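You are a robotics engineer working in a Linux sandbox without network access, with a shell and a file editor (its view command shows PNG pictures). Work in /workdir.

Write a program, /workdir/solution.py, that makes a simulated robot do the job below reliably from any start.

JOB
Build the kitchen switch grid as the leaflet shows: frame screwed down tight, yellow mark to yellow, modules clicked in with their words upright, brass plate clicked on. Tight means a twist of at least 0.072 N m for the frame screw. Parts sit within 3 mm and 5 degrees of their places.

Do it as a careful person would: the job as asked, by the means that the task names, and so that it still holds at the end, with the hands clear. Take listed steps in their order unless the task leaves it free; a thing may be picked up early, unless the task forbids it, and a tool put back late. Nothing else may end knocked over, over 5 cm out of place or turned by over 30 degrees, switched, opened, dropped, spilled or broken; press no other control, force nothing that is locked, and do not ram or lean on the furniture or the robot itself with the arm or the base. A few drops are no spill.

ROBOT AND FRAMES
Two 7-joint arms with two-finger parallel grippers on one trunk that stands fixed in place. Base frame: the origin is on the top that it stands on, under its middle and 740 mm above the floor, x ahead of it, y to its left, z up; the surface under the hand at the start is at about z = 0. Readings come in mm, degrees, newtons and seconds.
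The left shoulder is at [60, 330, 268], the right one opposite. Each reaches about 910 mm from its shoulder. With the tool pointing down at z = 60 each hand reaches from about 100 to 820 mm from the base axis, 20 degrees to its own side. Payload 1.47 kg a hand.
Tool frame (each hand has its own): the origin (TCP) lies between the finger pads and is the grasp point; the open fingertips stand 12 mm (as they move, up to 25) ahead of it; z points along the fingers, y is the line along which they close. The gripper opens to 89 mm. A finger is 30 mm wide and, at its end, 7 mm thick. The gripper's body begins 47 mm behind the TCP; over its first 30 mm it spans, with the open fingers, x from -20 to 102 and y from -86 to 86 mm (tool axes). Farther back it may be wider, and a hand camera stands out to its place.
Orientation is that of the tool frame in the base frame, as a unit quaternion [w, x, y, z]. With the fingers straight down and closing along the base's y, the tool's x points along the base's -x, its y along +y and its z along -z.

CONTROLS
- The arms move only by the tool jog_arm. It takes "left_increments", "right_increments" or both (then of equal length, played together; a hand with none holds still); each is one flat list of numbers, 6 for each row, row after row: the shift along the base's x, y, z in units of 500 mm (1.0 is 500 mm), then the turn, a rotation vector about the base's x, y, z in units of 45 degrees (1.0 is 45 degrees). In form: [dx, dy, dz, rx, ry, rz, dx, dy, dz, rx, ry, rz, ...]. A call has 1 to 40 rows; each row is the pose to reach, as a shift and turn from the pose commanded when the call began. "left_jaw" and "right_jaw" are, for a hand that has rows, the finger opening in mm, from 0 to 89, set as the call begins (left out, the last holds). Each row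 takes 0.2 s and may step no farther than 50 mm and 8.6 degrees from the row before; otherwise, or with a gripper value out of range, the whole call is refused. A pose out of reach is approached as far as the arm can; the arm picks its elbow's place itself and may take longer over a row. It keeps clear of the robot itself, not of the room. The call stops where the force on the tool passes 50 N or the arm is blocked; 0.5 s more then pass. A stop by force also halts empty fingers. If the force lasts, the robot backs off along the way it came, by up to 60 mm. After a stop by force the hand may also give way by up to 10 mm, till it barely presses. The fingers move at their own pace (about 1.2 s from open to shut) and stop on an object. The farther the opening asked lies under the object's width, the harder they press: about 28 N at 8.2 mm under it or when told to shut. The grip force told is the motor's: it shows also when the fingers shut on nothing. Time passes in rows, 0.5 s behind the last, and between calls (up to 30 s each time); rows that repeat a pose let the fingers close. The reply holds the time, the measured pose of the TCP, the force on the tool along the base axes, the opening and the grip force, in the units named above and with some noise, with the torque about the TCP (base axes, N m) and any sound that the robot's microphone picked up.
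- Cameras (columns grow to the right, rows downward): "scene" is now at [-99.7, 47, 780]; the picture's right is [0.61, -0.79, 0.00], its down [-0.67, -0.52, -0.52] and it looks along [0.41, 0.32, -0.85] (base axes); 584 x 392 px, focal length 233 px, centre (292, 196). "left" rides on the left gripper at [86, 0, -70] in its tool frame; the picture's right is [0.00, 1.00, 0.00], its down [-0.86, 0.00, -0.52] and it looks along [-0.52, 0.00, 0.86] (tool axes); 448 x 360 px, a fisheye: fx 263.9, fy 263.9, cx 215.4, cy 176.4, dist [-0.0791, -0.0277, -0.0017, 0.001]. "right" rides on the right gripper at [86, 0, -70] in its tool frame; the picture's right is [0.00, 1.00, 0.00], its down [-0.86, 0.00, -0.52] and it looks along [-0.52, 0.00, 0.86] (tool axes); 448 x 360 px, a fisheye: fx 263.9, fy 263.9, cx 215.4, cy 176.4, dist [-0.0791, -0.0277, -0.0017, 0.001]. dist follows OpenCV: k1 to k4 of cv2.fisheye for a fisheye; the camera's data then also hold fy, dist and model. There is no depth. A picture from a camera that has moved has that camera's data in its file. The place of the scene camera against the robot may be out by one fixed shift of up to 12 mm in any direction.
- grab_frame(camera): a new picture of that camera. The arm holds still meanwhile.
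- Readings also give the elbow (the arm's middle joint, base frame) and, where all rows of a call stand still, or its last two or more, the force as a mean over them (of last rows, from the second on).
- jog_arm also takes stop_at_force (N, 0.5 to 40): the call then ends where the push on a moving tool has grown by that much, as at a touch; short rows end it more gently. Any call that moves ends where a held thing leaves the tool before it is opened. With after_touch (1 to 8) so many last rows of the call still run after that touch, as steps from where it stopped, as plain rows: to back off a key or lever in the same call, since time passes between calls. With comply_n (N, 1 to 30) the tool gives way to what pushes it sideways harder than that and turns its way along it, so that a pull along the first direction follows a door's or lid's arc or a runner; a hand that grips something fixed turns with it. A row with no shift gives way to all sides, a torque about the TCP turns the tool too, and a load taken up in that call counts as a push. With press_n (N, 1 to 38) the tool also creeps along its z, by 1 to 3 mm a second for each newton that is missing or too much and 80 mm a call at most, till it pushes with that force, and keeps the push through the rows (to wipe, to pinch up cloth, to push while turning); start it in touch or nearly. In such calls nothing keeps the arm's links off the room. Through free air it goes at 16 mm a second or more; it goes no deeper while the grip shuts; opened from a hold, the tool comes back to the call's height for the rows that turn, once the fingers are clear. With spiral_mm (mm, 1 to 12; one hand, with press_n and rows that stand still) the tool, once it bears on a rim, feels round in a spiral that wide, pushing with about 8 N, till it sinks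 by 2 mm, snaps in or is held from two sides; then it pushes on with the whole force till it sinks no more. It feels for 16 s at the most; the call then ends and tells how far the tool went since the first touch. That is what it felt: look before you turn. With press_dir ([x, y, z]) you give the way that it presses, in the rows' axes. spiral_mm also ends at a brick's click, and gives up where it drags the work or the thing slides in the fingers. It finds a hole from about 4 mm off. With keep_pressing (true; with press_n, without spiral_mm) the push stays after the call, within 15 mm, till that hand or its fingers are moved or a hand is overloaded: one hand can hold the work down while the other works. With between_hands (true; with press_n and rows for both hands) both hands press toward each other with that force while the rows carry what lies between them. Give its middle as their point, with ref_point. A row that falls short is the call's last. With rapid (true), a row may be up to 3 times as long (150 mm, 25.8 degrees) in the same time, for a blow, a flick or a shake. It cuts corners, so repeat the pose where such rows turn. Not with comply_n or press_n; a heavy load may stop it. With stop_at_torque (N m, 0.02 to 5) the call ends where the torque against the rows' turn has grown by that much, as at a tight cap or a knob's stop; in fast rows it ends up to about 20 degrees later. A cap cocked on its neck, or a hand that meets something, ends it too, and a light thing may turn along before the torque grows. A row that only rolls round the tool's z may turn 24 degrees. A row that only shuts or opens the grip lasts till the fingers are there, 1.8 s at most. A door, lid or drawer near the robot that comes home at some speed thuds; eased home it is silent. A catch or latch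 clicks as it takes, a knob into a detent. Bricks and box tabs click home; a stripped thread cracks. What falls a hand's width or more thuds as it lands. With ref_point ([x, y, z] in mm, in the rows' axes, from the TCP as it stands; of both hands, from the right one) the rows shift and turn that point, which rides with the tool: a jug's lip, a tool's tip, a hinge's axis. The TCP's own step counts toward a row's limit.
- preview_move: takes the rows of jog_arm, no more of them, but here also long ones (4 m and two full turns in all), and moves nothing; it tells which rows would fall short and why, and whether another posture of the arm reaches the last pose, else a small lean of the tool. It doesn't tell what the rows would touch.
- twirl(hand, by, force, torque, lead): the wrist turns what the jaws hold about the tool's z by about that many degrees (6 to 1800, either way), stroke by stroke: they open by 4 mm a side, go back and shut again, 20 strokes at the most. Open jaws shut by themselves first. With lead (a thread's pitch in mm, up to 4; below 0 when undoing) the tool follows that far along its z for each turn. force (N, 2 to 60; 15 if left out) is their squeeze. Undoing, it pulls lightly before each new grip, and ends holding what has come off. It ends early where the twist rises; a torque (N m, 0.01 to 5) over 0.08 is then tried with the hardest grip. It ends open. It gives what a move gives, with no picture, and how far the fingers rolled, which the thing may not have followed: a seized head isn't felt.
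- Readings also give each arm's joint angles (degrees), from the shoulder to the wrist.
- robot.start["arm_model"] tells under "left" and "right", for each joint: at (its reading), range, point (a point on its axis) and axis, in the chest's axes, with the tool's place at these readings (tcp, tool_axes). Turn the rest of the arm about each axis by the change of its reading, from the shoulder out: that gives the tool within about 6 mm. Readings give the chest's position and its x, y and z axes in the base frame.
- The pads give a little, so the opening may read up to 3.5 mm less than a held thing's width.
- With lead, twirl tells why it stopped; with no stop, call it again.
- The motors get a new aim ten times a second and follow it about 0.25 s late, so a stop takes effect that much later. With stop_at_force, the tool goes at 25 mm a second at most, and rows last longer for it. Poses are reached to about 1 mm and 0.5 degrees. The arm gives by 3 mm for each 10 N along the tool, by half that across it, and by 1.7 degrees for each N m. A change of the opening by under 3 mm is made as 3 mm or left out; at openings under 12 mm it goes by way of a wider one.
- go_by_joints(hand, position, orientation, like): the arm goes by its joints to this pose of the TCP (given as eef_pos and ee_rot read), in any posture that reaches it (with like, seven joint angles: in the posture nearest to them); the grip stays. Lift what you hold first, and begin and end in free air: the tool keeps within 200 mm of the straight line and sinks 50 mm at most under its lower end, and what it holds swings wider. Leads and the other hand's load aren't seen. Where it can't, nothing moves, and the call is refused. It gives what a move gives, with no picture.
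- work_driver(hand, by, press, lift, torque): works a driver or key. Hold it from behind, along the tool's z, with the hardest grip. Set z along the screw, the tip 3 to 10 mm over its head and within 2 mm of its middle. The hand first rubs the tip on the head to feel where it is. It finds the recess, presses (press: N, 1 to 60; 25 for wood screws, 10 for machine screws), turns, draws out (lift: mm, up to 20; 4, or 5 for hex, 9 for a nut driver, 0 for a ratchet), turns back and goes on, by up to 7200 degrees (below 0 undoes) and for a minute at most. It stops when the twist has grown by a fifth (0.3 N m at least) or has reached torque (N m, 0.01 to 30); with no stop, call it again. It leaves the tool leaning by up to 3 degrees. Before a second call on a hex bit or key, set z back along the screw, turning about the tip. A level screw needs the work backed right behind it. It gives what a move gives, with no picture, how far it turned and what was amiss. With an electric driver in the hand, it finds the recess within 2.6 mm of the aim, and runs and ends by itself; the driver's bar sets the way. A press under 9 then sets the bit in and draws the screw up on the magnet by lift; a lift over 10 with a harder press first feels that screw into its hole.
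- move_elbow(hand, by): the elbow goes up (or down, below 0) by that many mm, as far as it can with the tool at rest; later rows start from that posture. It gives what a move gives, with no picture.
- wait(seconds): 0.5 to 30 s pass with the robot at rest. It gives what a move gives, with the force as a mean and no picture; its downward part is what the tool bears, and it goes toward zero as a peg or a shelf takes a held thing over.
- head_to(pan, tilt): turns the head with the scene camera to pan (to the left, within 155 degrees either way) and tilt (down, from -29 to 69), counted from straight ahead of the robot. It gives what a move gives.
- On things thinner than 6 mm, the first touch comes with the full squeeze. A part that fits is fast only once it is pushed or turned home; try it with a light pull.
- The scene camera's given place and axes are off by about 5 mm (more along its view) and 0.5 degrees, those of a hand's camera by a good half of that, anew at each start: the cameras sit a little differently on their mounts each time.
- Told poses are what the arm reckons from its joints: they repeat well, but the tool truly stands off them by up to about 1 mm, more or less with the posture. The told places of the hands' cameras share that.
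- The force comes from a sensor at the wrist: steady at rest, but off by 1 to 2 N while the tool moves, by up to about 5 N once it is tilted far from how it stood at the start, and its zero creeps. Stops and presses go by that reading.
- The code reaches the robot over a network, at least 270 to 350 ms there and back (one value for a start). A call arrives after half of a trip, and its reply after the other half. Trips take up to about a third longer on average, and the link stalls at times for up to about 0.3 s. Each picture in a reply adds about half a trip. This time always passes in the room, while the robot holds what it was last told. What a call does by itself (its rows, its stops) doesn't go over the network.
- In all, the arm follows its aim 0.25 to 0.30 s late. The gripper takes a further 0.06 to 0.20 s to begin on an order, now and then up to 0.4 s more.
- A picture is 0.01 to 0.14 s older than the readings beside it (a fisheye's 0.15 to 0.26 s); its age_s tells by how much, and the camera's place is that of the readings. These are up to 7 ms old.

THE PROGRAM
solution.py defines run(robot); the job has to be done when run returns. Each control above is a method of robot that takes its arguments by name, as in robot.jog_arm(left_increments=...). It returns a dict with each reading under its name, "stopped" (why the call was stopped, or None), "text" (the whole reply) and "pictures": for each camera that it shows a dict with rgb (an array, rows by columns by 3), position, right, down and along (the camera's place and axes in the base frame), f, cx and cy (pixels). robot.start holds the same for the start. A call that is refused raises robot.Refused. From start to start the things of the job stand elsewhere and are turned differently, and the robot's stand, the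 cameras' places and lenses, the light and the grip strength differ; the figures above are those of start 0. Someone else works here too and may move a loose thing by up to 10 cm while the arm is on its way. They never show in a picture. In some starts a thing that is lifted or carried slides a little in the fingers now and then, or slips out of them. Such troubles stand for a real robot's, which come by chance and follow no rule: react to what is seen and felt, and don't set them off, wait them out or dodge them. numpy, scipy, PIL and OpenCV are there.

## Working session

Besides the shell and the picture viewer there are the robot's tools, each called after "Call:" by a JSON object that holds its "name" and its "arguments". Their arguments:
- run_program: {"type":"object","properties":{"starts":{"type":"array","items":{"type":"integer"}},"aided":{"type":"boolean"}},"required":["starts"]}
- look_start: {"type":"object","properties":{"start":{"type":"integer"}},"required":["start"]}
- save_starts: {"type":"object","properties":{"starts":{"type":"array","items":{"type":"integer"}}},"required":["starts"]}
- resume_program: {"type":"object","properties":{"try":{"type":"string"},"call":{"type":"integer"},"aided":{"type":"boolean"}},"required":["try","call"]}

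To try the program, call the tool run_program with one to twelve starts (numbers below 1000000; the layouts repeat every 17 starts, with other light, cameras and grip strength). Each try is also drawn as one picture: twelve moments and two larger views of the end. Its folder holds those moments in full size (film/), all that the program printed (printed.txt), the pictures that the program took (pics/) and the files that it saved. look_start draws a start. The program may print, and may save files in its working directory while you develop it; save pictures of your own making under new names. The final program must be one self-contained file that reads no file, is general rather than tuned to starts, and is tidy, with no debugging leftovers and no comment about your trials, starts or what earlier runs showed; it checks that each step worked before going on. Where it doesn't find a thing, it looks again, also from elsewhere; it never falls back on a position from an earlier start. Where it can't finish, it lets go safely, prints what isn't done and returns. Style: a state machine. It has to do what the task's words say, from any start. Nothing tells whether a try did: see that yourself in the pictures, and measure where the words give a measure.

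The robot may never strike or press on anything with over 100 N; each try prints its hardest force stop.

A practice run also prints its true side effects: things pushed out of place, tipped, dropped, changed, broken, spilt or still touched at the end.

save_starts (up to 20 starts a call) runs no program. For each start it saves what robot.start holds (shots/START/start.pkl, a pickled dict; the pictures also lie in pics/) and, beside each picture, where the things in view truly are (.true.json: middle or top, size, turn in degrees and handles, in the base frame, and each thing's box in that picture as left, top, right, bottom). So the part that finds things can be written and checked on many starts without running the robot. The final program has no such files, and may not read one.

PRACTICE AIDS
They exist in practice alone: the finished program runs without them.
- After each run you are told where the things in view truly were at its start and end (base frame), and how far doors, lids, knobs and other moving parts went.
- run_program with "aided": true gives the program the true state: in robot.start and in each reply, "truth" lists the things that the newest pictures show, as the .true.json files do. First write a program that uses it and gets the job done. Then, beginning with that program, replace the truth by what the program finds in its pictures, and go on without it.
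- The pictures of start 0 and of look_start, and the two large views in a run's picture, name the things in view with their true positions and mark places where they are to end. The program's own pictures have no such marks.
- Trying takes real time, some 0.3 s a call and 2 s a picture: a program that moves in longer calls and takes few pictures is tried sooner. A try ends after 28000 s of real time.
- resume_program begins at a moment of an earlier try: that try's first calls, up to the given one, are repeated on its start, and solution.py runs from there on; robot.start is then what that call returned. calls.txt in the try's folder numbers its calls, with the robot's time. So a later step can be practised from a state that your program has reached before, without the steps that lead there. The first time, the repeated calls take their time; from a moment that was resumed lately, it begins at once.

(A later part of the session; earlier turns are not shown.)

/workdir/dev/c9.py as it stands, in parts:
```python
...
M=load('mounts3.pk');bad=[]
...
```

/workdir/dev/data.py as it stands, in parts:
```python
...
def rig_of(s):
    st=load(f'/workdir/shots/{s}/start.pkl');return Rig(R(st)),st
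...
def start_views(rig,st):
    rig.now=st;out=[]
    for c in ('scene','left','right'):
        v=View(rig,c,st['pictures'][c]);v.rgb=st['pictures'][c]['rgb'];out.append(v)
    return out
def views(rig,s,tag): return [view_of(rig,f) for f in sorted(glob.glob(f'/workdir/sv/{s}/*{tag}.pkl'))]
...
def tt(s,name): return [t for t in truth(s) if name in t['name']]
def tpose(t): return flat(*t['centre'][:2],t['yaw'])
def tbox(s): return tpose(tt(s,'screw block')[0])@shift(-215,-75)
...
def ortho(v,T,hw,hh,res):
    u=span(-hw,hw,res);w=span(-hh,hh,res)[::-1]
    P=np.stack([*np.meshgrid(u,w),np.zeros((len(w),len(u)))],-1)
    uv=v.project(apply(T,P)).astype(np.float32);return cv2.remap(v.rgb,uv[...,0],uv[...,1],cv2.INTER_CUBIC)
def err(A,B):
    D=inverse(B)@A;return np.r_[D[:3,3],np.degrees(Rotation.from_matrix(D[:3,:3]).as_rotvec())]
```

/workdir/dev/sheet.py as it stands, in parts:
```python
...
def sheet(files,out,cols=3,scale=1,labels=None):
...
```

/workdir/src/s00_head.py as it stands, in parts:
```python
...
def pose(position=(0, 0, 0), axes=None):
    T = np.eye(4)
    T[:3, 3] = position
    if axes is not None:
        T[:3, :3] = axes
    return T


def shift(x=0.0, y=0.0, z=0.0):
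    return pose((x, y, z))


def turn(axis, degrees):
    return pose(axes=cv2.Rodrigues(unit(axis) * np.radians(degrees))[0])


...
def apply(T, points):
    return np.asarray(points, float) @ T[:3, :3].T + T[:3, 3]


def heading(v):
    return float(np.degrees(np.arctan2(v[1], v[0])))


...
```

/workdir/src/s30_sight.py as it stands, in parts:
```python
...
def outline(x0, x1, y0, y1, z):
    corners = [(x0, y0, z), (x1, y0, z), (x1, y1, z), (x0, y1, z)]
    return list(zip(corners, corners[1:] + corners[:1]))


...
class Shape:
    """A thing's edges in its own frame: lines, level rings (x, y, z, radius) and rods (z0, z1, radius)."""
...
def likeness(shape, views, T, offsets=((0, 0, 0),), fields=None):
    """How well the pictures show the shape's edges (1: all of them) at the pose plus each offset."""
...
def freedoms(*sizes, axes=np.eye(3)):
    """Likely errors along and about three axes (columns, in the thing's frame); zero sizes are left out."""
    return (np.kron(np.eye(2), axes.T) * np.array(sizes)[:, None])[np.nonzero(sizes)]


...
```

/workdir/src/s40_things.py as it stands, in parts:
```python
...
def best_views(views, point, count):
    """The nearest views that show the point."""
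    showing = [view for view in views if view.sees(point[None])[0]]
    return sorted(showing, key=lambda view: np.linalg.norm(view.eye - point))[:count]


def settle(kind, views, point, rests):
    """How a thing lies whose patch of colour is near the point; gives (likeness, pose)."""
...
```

```bash
cd /workdir && cat dev/lay.py; cat runs/021_start1/printed.txt | tail -40; ls runs/021_start1 runs/013_start1 runs/015_start1 runs/006_start1 runs/008_start1
```

```text
from vis import *
import pickle
def things(s):
    out={}
    for c in ('scene','left','right'):
        for t in json.load(open(f'/workdir/shots/{s}/pics/000_{c}.true.json'))['things']:
            out[(t['name'],tuple(t['centre']))]=t
    return list(out.values())
if __name__=='__main__':
  ims=[]
  for s in range(17):
    st=pickle.load(open(f'../shots/{s}/start.pkl','rb'))
    v=View(st['pictures']['scene']);res=2.8
    im=v.ortho([400,0,15],-Y,X,700,520,res).copy()
    def px(p): return tuple(np.int32([(700-p[1])/res,(920-p[0])/res]))
    for t in things(s):
        a=np.radians(t['yaw']);ax=np.array([np.cos(a),np.sin(a)]);ay=np.array([-np.sin(a),np.cos(a)])
        w,l=t['size'][0]/2,t['size'][1]/2
        if t['tilt']>45: w=t['size'][2]/2
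        c=np.array(t['centre'][:2])
        col=(255,0,255) if 'frame screw' in t['name'] else (0,255,0)
        cv2.polylines(im,[np.array([px(c+i*w*ax+j*l*ay) for i,j in((1,1),(1,-1),(-1,-1),(-1,1))])],True,col,1)
        if t['size'][1]==42: cv2.line(im,px(c),px(c-45*ax),(255,255,0),1)
    for y in(330,-330):
        cv2.circle(im,px((60,y)),int(60/res),(0,0,255),1);cv2.circle(im,px((60,y)),int(185/res),(0,0,255),1)
    cv2.circle(im,px((0,0)),int(45/res),(0,0,255),1)
    ims.append(Image.fromarray(im))
  sheet(ims[:9],'a.png',3,1.3,list(range(9)));sheet(ims[9:],'b.png',3,1.3,list(range(9,17)))
1  l [340.2, 49.6, 109.7] [-0.3 -0.4 -0.3] F [-0.3, -0.2, 0.1] T [0.03, -0.03, 0.01] w 0.0 21.6  
2 touch l [340.4, 50.4, 97.5] [-0.1  0.4 12.5] F [-0.9, 0.1, 0.2] T [0.07, 0.0, 0.01] w 0.0 20.9 stopped in row 9 (left hand): the force on the tool changed by as much 
3 p20 l [340.7, 49.9, 97.4] [ 0.3 -0.5 -0.1] F [-9.3, 7.4, 21.1] T [0.26, -0.11, 0.1] w 0.0 21.3  
   TRUE brass cover plate [341.0, 49.0, 68.0] -90.0 0 [63.0, 72.0]
5 p36 l [340.8, 49.5, 97.1] [ 0.1 -0.4 -0.3] F [-16.5, 13.4, 37.5] T [0.35, -0.2, 0.23] w 0.0 21.5  
   TRUE brass cover plate [341.0, 49.0, 68.0] -90.0 0 [63.0, 72.0]
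7 up l [340.9, 49.7, 97.5] [  0.1   0.2 -14.6] F [-1.9, 1.1, 3.2] T [0.06, -0.02, 0.03] w 0.0 22.5  
8 up l [340.2, 50.1, 176.5] [-0.7  0.4 -1. ] F [-0.3, -0.5, -0.5] T [0.09, -0.02, 0.0] w 0.0 21.0  
11  l [340.4, 50.0, 176.4] [-0.5  0.3 -1.1] F [-0.2, -0.3, -0.2] T [0.06, -0.02, 0.0] w 88.8 0.0  
12 goj left [330 300 250] [329.6, 300.6, 250.6] like [   6.  -41.   -0.  148.   -0.   73. -174.] got [   7.  -42.   -1.  148.   -0.   73. -173.] None 513.9
13  r [339.5, -130.3, 230.5] [-0.5 -0.2  0.3] F [-0.5, 0.7, 1.1] T [-0.19, -0.08, -0.05] w 88.8 0.0  
14 goj right [ 230 -100  150] [230.9, -100.1, 149.6] like [ 46. -11.  -1. 141.  11.  73.  20.] got [ 47. -11.  -1. 141.  10.  73.  20.] None 517.5
15 goj right [200 -20 110] [200.2, -19.0, 110.2] like [ 57.  -7.  -1. 146.  23.  52.  50.] got [ 50.  -7.   6. 146.  24.  53.  49.] None 519.2
17 goj right [  70 -130  150] [70.4, -129.8, 150.1] like [ 96. -35.   1. 160.  -9.  73. -24.] got [ 94. -35.   4. 160.  -8.  73. -25.] None 522.3
PV [65, -45, 24] {'stopped': None, 'text': "right hand would fall short: row 1 (row 1: the arm would meet the robot's body; short by 66.0 mm and 63.0 degrees; no clear posture reaches the last pose from here)"} ['stopped', 'text', 'right hand would fall short', 'truth', 'pictures']
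PV [65, -45, 24] {'stopped': None, 'text': "right hand would fall short: row 1 (row 1: the arm would meet the robot's body; short by 130.0 mm and 24.0 degrees; no clear posture reaches the last pose from here; it does with the tool turned by [-5.0, 30.0, 0.0] degrees about the base axes)"} ['stopped', 'text', 'right hand would fall short', 'truth', 'pictures']
PV [65, -45, 24] {'stopped': None, 'text': "right hand would fall short: row 1 (row 1: the arm would meet the robot's body; short by 52.0 mm and 55.0 degrees; another posture of the arm reaches the last pose)"} ['stopped', 'text', 'right hand would fall short', 'truth', 'pictures']
PV [20, -60, 24] {'stopped': None, 'text': "right hand would fall short: row 1 (row 1: the arm would meet the robot's body; short by 80.0 mm and 76.0 degrees; no clear posture reaches the last pose from here; it does with the tool turned by [21.0, -21.0, 0.0] degrees about the base axes)"} ['stopped', 'text', 'right hand would fall short', 'truth', 'pictures']
19 goj right [ 350 -450  250] [350.6, -450.3, 250.3] like [-22. -32.   0. 142.   0.  69. 158.] got [-22. -32.  -0. 142.   0.  70. 158.] None 528.9
20 goj left [ 200 -150  150] [199.3, -150.5, 149.9] like [ 74.  11.  -0. 117.  -0.  52.  70.] got [ 71.  11.   3. 117.  -1.  52.  70.] None 534.7
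PV [139, -233, 26] {'stopped': None, 'text': 'left hand would fall short: row 1 (row 1: the arm would meet the other arm; short by 70.0 mm and 0.0 degrees; no clear posture reaches the last pose from here)'} ['stopped', 'text', 'left hand would fall short', 'truth', 'pictures']
PV [139, -233, 26] {'stopped': None, 'text': 'left hand would fall short: row 1 (row 1: the arm would meet the other arm; short by 72.0 mm and 81.0 degrees; no clear posture reaches the last pose from here)'} ['stopped', 'text', 'left hand would fall short', 'truth', 'pictures']
21  l [170.7, -189.1, 149.4] [31.7 43.9 -0.6] F [-0.2, -0.2, -0.3] T [0.06, -0.02, 0.0] w 88.8 0.0  ['left hand out of reach, approached as far as the arm can: row 2 (row 2: the arm would meet the other arm; short by 20.0 mm and 0.0 degrees)']
23  l [171.2, -189.9, 148.5] [32.2 43.1 88.5] F [-0.3, -0.3, 0.1] T [0.06, -0.03, 0.01] w 88.8 0.0  ['left hand out of reach, approached as far as the arm can: row 1 (row 1: the arm would meet the other arm; short by 33.0 mm and 0.0 degrees)']
runs/006_start1:
005_pre.pkl
009_pre.pkl
011_held.pkl
013_held.pkl
015_held.pkl
018_B.pkl
019_A.pkl
024_B.pkl
025_A.pkl
030_B.pkl
031_A.pkl
033_B.pkl
036_B.pkl
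037_A.pkl
calls.txt
film
film.png
pics
printed.txt
solution.py

runs/008_start1:
004_B.pkl
009_B.pkl
010_A.pkl
017_B.pkl
018_side.pkl
021_side.pkl
calls.txt
film
film.png
pics
printed.txt
solution.py

runs/013_start1:
005_drv.pkl
007_drv.pkl
010_pre.pkl
013_held.pkl
017_held.pkl
020_B.pkl
023_B.pkl
026_B.pkl
027_A.pkl
034_B.pkl
035_side.pkl
calls.txt
film
film.png
pics
printed.txt
solution.py

runs/015_start1:
012_B.pkl
013_side.pkl
calls.txt
film
film.png
pics
printed.txt
solution.py

runs/021_start1:
009_done.pkl
010_side.pkl
016_post.pkl
018_post.pkl
022_neon.pkl
024_neon.pkl
026_sc.pkl
calls.txt
film
film.png
pics
printed.txt
solution.py
```

```bash
cd /workdir/dev && python3 lay.py && ls -la a.png b.png
```

```text
-rw-r--r-- 1 agent agent 3582166 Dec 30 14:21 a.png
-rw-r--r-- 1 agent agent 3479804 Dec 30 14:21 b.png
```

View /workdir/dev/a.png

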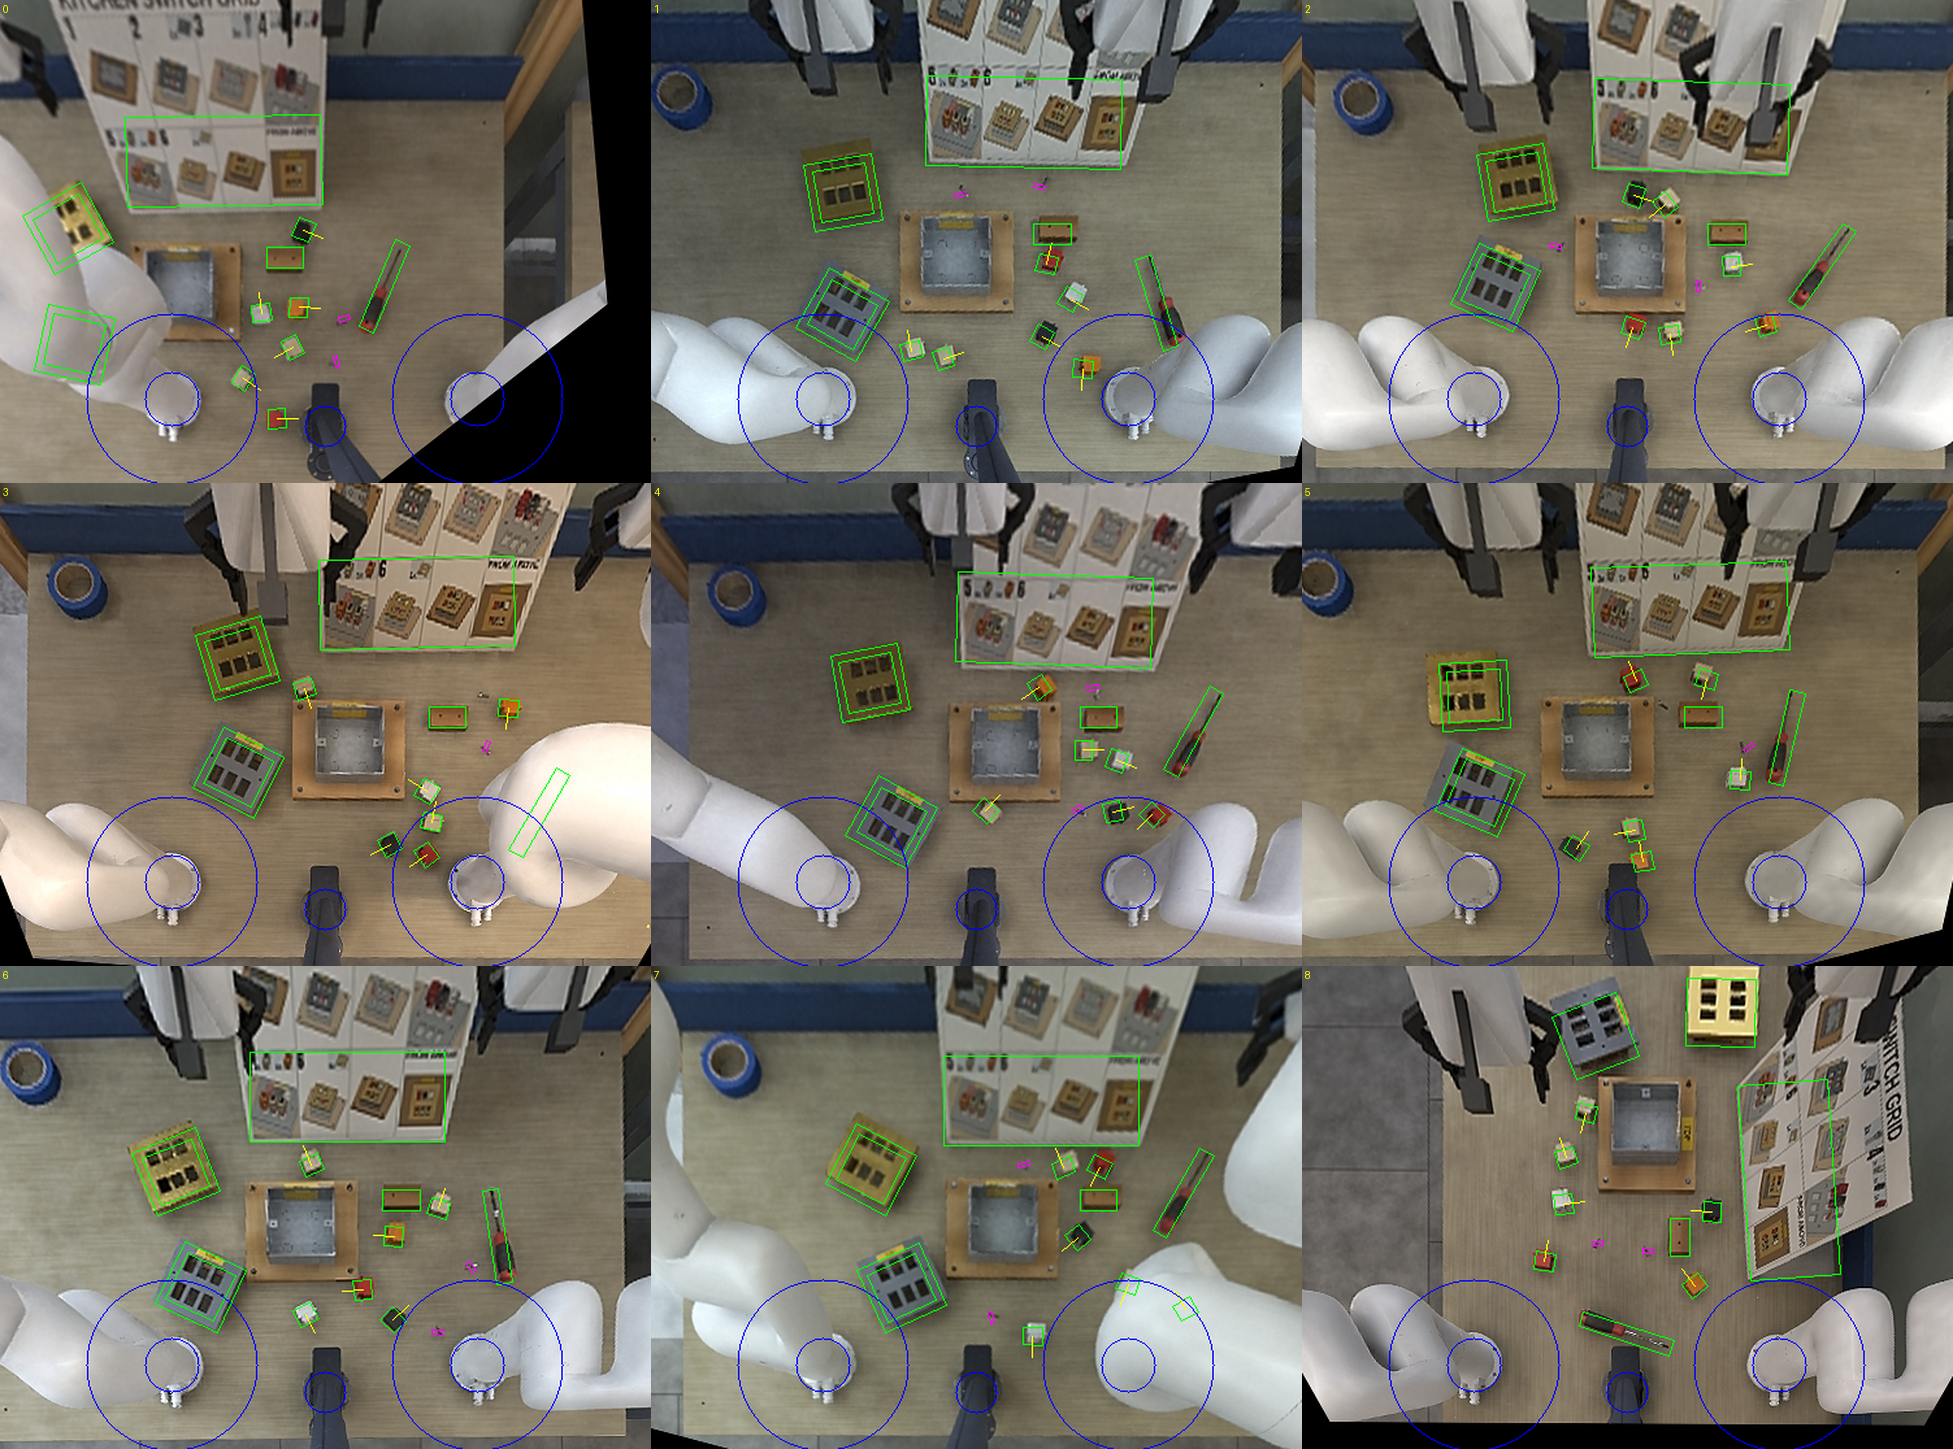

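View /workdir/dev/b.png

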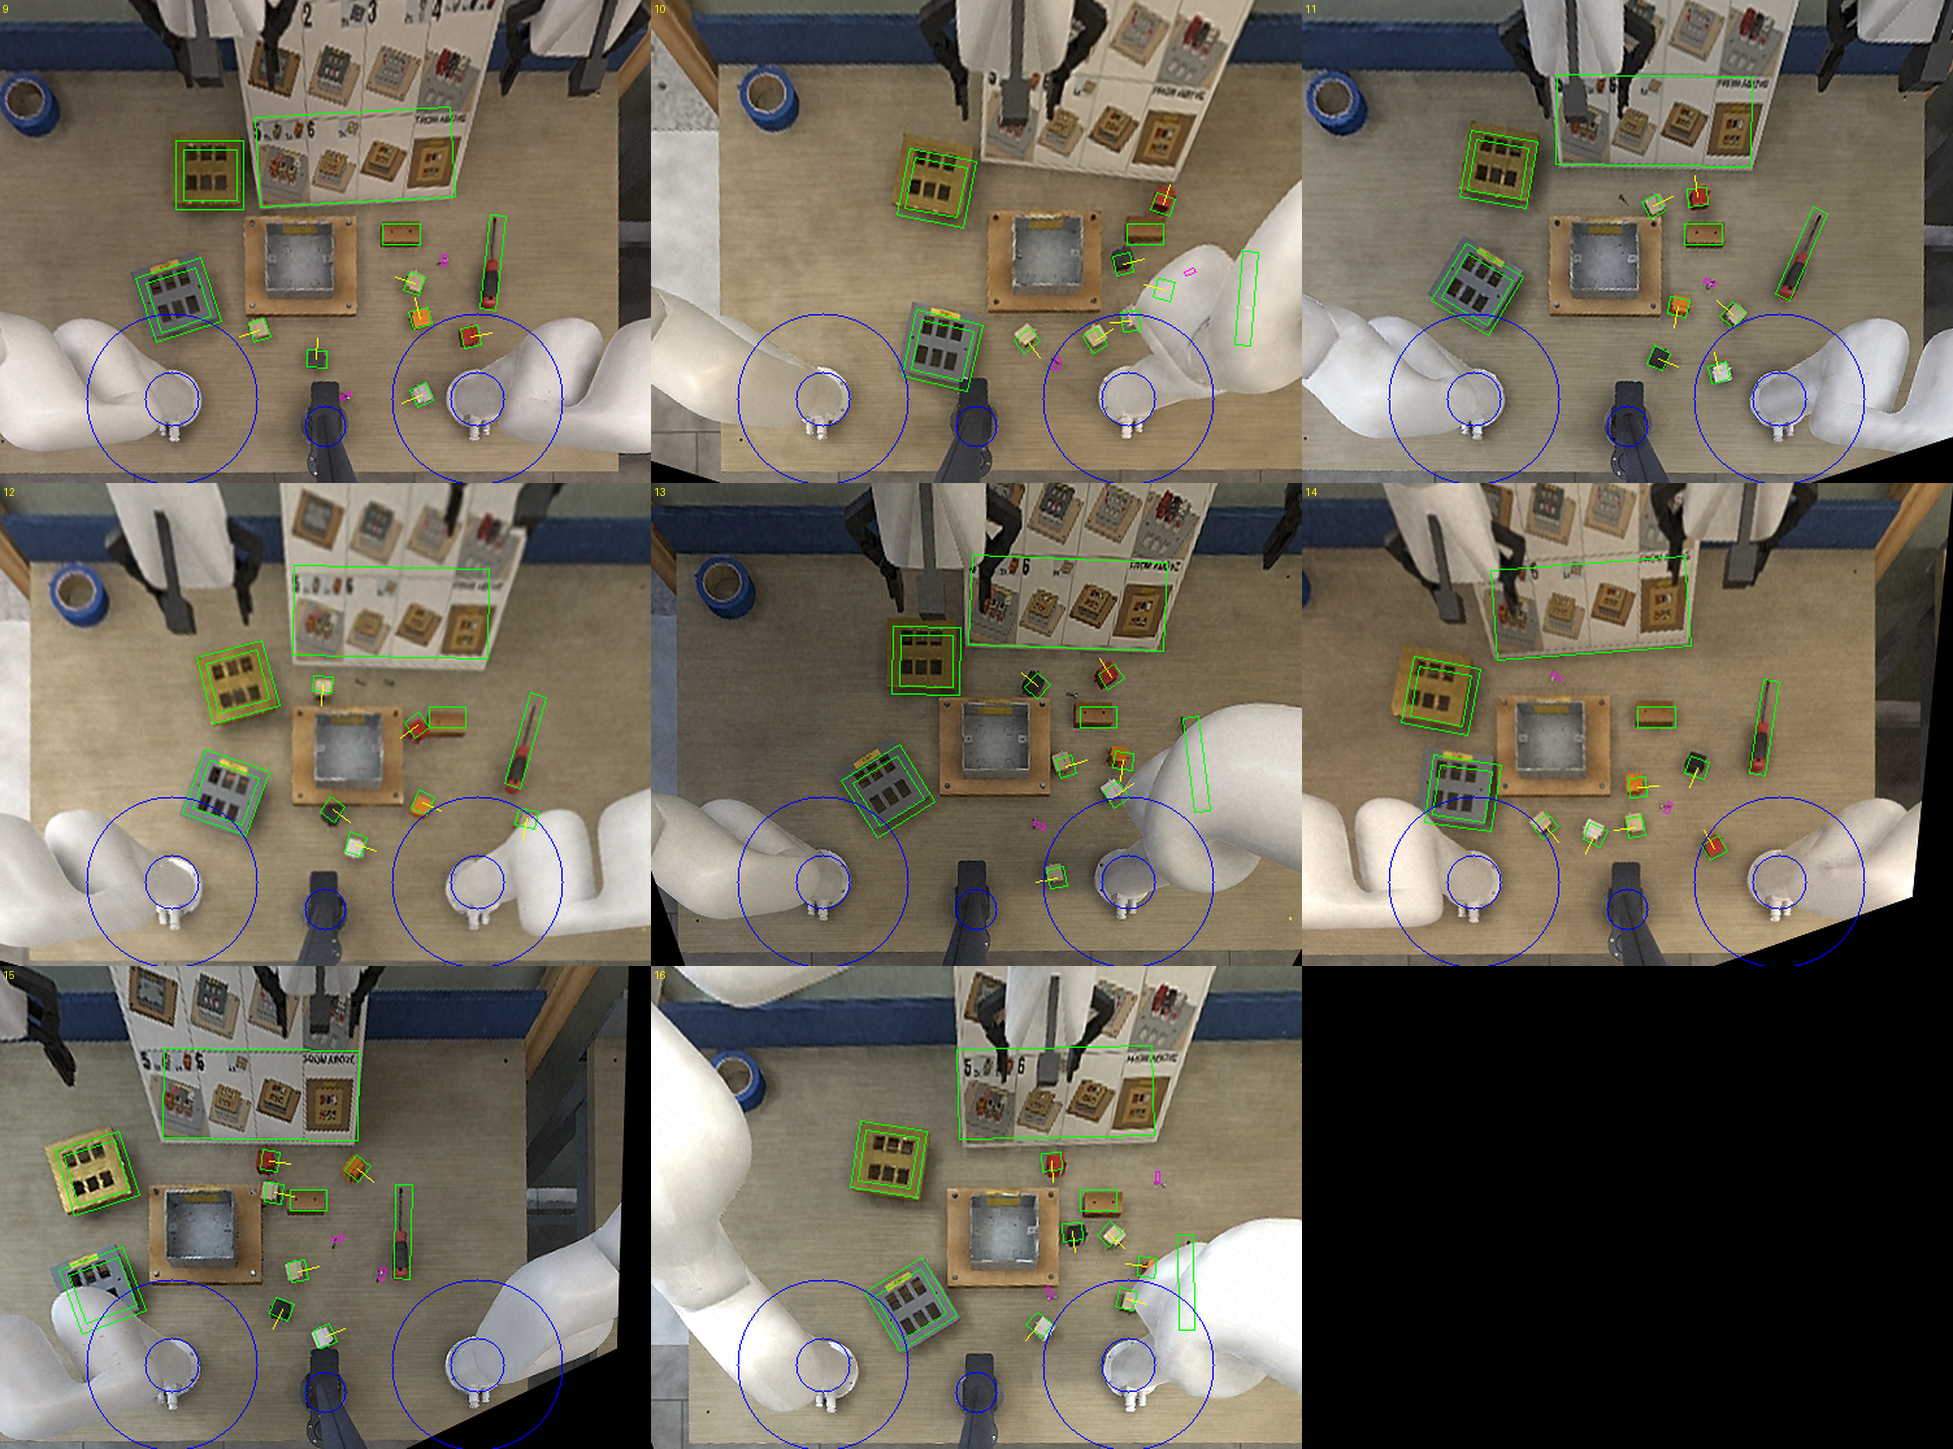

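```bash
cd /workdir/dev && cat > c11.py <<'EOF'
from c9 import *
ims=[];lab=[]
for s in range(17):
    rig,st=rig_of(s);rig.mounts.update(M[s]);V=views(rig,s,'survey')+views(rig,s,'box')
    for t in tt(s,'frame screw'):
        p=np.array(t['centre'],float);W=best_views(V,p,3)
        l,T=settle(SCREW,W,p+(2,-2,0),SCREW.rests)[0]
        im=ortho(W[0],pose(p*(1,1,0))@shift(z=3.5),20,20,.2).copy()
        def px(q): return tuple(np.int32(np.array([100+(q[0]-p[0])*5,100-(q[1]-p[1])*5])))
        cv2.line(im,px(apply(T,(0,0,0))),px(apply(T,(0,0,-20))),(0,255,0),1);cv2.circle(im,px(apply(T,(0,0,2))),3,(0,255,0),1)
        ims.append(Image.fromarray(im));lab.append(f"{s} {l:.2f} {t['yaw']:.0f} {heading(T[:3,2]):.0f}")
sheet(ims,'a.png',9,1,lab)
EOF
python3 c11.py
```

```text
(no output)
```

View /workdir/dev/a.png

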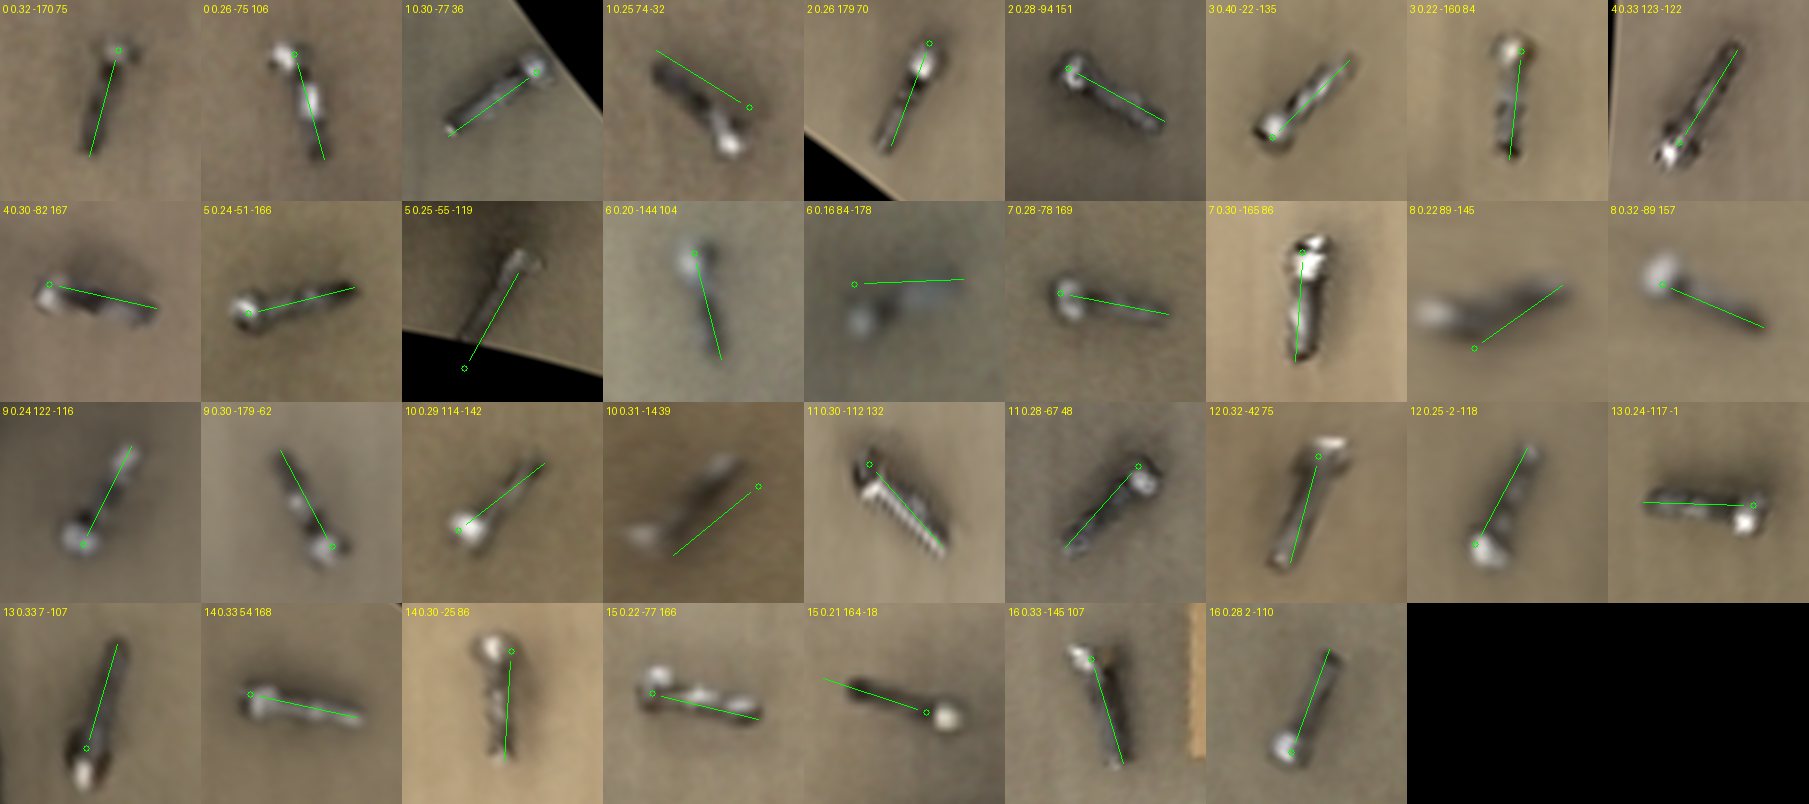

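```bash
cd /workdir/dev && cat > c12.py <<'EOF'
from c9 import *
ims=[]
for s in (1,8,0,13):
    rig,st=rig_of(s);rig.mounts.update(M[s]);v=views(rig,s,'scene')[0];l=tt(s,'leaflet')[0]
    L=tpose(l)@shift(0,-96)@turn(X,54)
    ims.append(Image.fromarray(ortho(v,L@shift(0,165),250,200,1)))
for s in (1,13,7,5):
    rig,st=rig_of(s);rig.mounts.update(M[s]);V=views(rig,s,'survey');l=tt(s,'leaflet')[0]
    L=tpose(l)@shift(0,-96)@turn(X,54);v=best_views(V,apply(L,(0,60,0)),1)[0]
    ims.append(Image.fromarray(ortho(v,L@shift(0,165),250,200,1)))
for s in (1,8,0,13):
    rig,st=rig_of(s);rig.mounts.update(M[s]);V=views(rig,s,'survey');B=tbox(s);F=tpose(tt(s,'grid frame')[0])@shift(z=34)
    a=ortho(best_views(V,apply(B,(0,90,19)),1)[0],B@shift(z=18),125,125,1);b=ortho(best_views(V,F[:3,3],1)[0],F,125,125,1)
    ims.append(Image.fromarray(np.r_[np.c_[a.transpose(0,2,1),b.transpose(0,2,1)].transpose(0,2,1),np.zeros((150,502,3),np.uint8)]))
sheet(ims,'a.png',4,1)
EOF
python3 c12.py
```

```text
(no output)
```

View /workdir/dev/a.png

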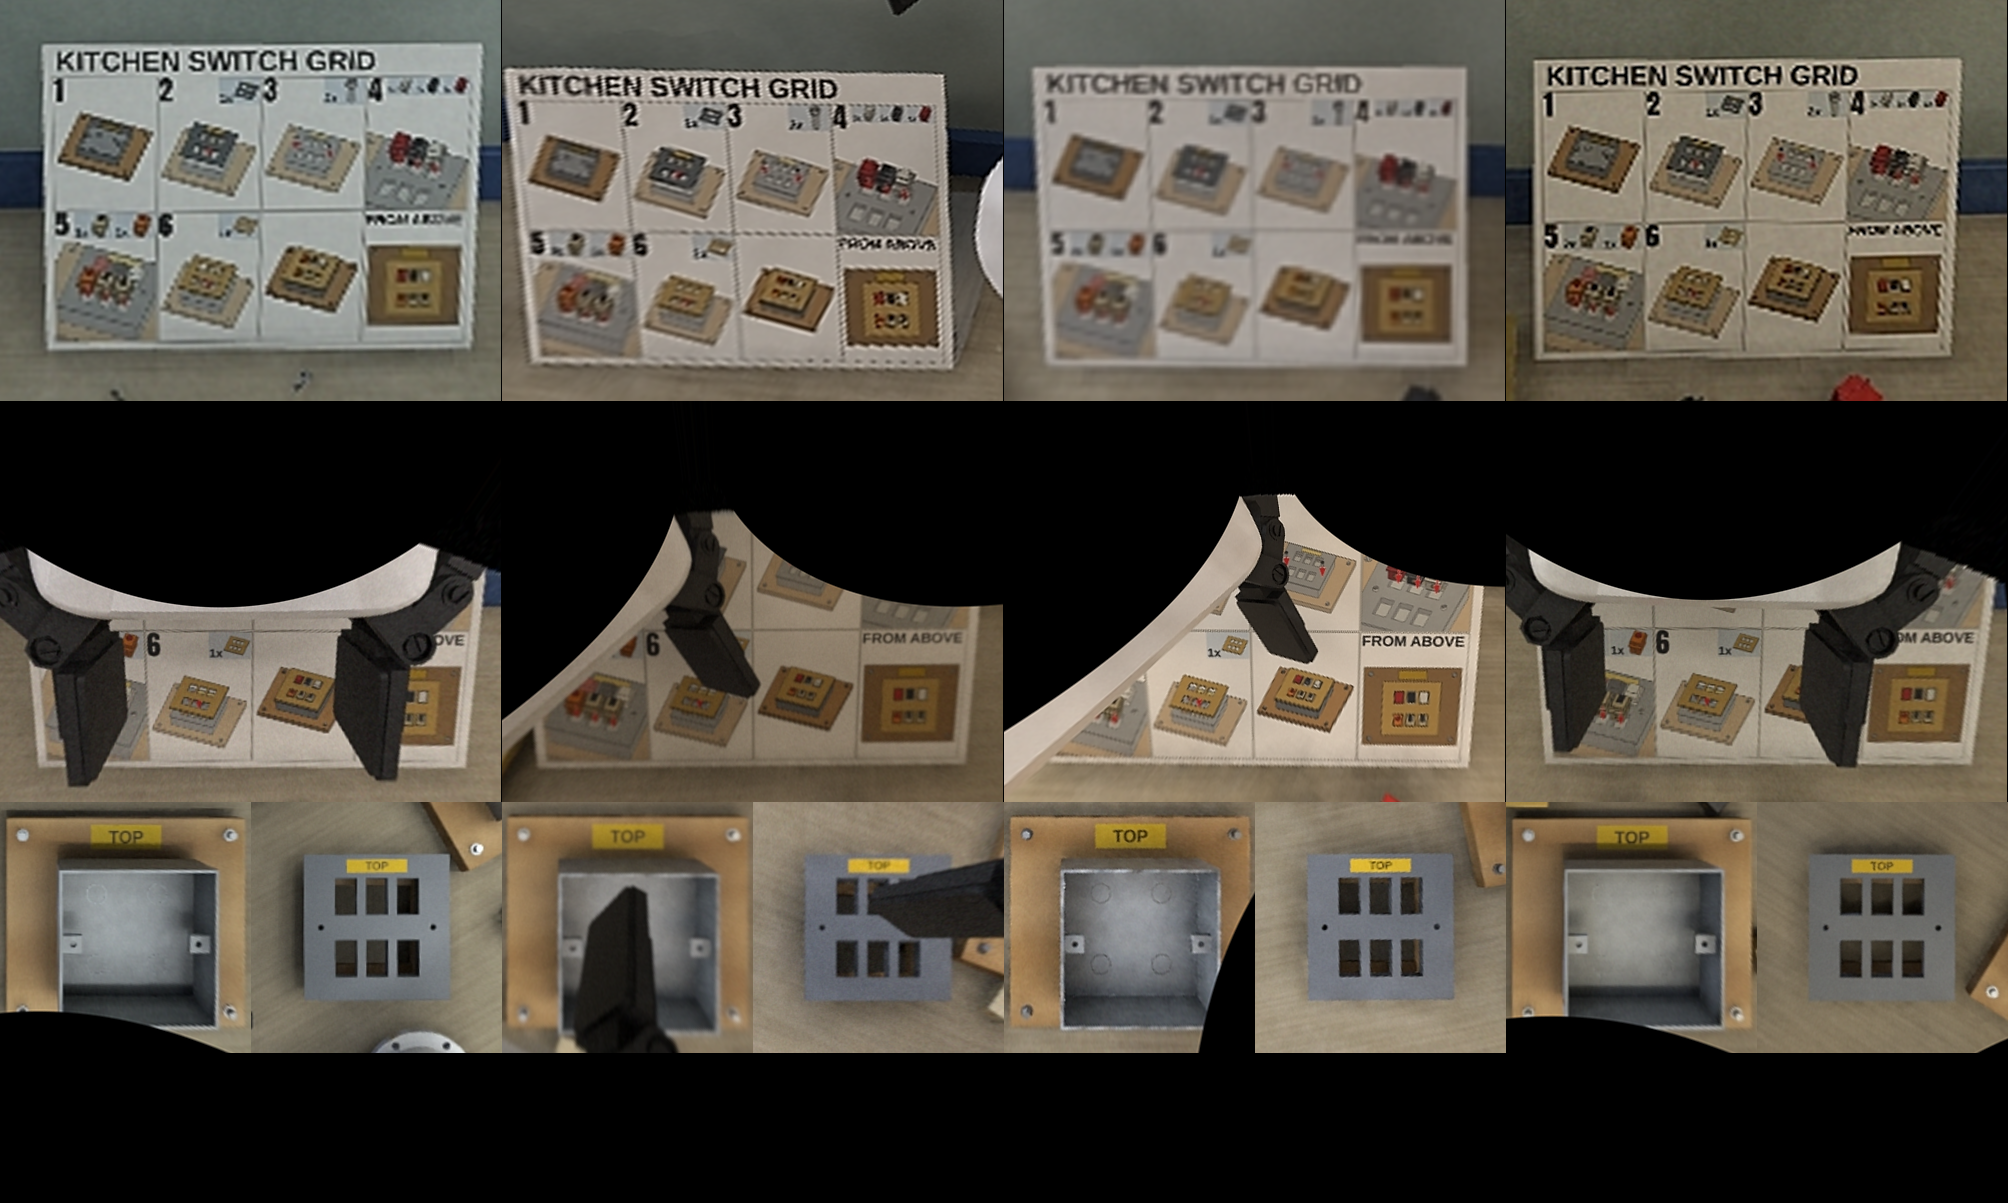

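```bash
cd /workdir/dev && cat > c13.py <<'EOF'
from c9 import *
def leaf(slope,w,h,lines=True):
    L=outline(-w,w,0,h,0)
    if lines: L+=[((x,3,0),(x,h*.885,0)) for x in(-w*.485,0,w*.485)]+[((-w,h*k,0),(w,h*k,0)) for k in(.445,)]
    return Shape(10,[(apply(turn(X,slope),a),apply(turn(X,slope),b)) for a,b in L])
D=[]
for s in range(17):
    rig,st=rig_of(s);rig.mounts.update(M[s]);l=tt(s,'leaflet')
    if l: D.append((s,start_views(rig,st)[:1],views(rig,s,'scene'),tpose(l[0])@shift(0,-96),views(rig,s,'survey')))
for slope in (54,58,62,66):
  for w,h in ((210,297),(213,300),(210,305),(216,305)):
    sh=leaf(slope,w,h,False);r=[];e=[]
    for s,v0,v1,T,V in D[:8]:
        F=fit(sh,v1,T,freedoms(15,15,0,0,0,3),(8,5,3,2,1.5));r.append(likeness(sh,v1,F)[0]);e.append(err(F,T)[[0,1,5]])
    print(slope,w,h,np.mean(r).round(3),np.mean(e,0),np.std(e,0))
for s,v0,v1,T,V in D: print(s,err(T,tbox(s))[[0,1,5]],end=' ')
EOF
python3 c13.py
```

```text
54 210 297 0.565 [ 2.09 11.72  0.01] [4.08 7.48 0.84]
54 213 300 0.648 [ 1.63 11.32  0.2 ] [6.66 7.5  0.62]
54 210 305 0.669 [2.82 9.28 0.43] [3.98 8.6  1.06]
54 216 305 0.73 [ 3.92 10.19  0.22] [7.66 7.32 0.73]
58 210 297 0.611 [ 2.8  12.04 -0.39] [4.54 7.02 0.72]
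58 213 300 0.708 [ 2.32 11.43 -0.26] [6.19 7.59 0.96]
58 210 305 0.714 [ 2.9   9.25 -0.  ] [4.16 8.23 0.79]
58 216 305 0.746 [ 3.78  9.84 -0.05] [7.84 7.87 1.29]
62 210 297 0.627 [ 1.26 11.73 -0.04] [6.6  6.34 0.78]
62 213 300 0.696 [ 2.49 13.07  0.07] [6.5  7.07 0.83]
62 210 305 0.759 [ 1.2  10.22 -0.11] [6.7  7.92 0.86]
62 216 305 0.697 [ 3.86 10.57  0.28] [7.98 8.04 0.69]
66 210 297 0.549 [ 1.4  12.27  0.22] [6.84 5.68 0.97]
66 213 300 0.581 [ 3.24 13.84  0.56] [7.06 5.52 0.93]
66 210 305 0.702 [ 1.38 11.78  0.24] [6.67 7.08 0.76]
66 216 305 0.6 [ 5.34 13.04  0.6 ] [7.71 7.67 1.06]
0 [ 84.68 187.01   1.  ] 1 [152.32 219.01  -1.  ] 2 [135.65 211.06  -2.  ] 3 [150.68 225.01   1.  ] 4 [116.65 189.06  -2.  ] 5 [190.35 212.06   2.  ] 6 [100. 202.   0.] 7 [ 91. 192.   0.] 8 [ 98.7  214.23   4.  ] 9 [121.02 145.13   3.  ] 10 [ 74.97 202.53  -6.  ] 11 [107.32 224.01  -1.  ] 12 [ 91.32 206.01  -1.  ] 13 [145.65 224.06  -2.  ] 14 [ 79.7  214.23   4.  ] 15 [111.32 207.01  -1.  ] 16 [123.68 211.01   1.  ] 
```

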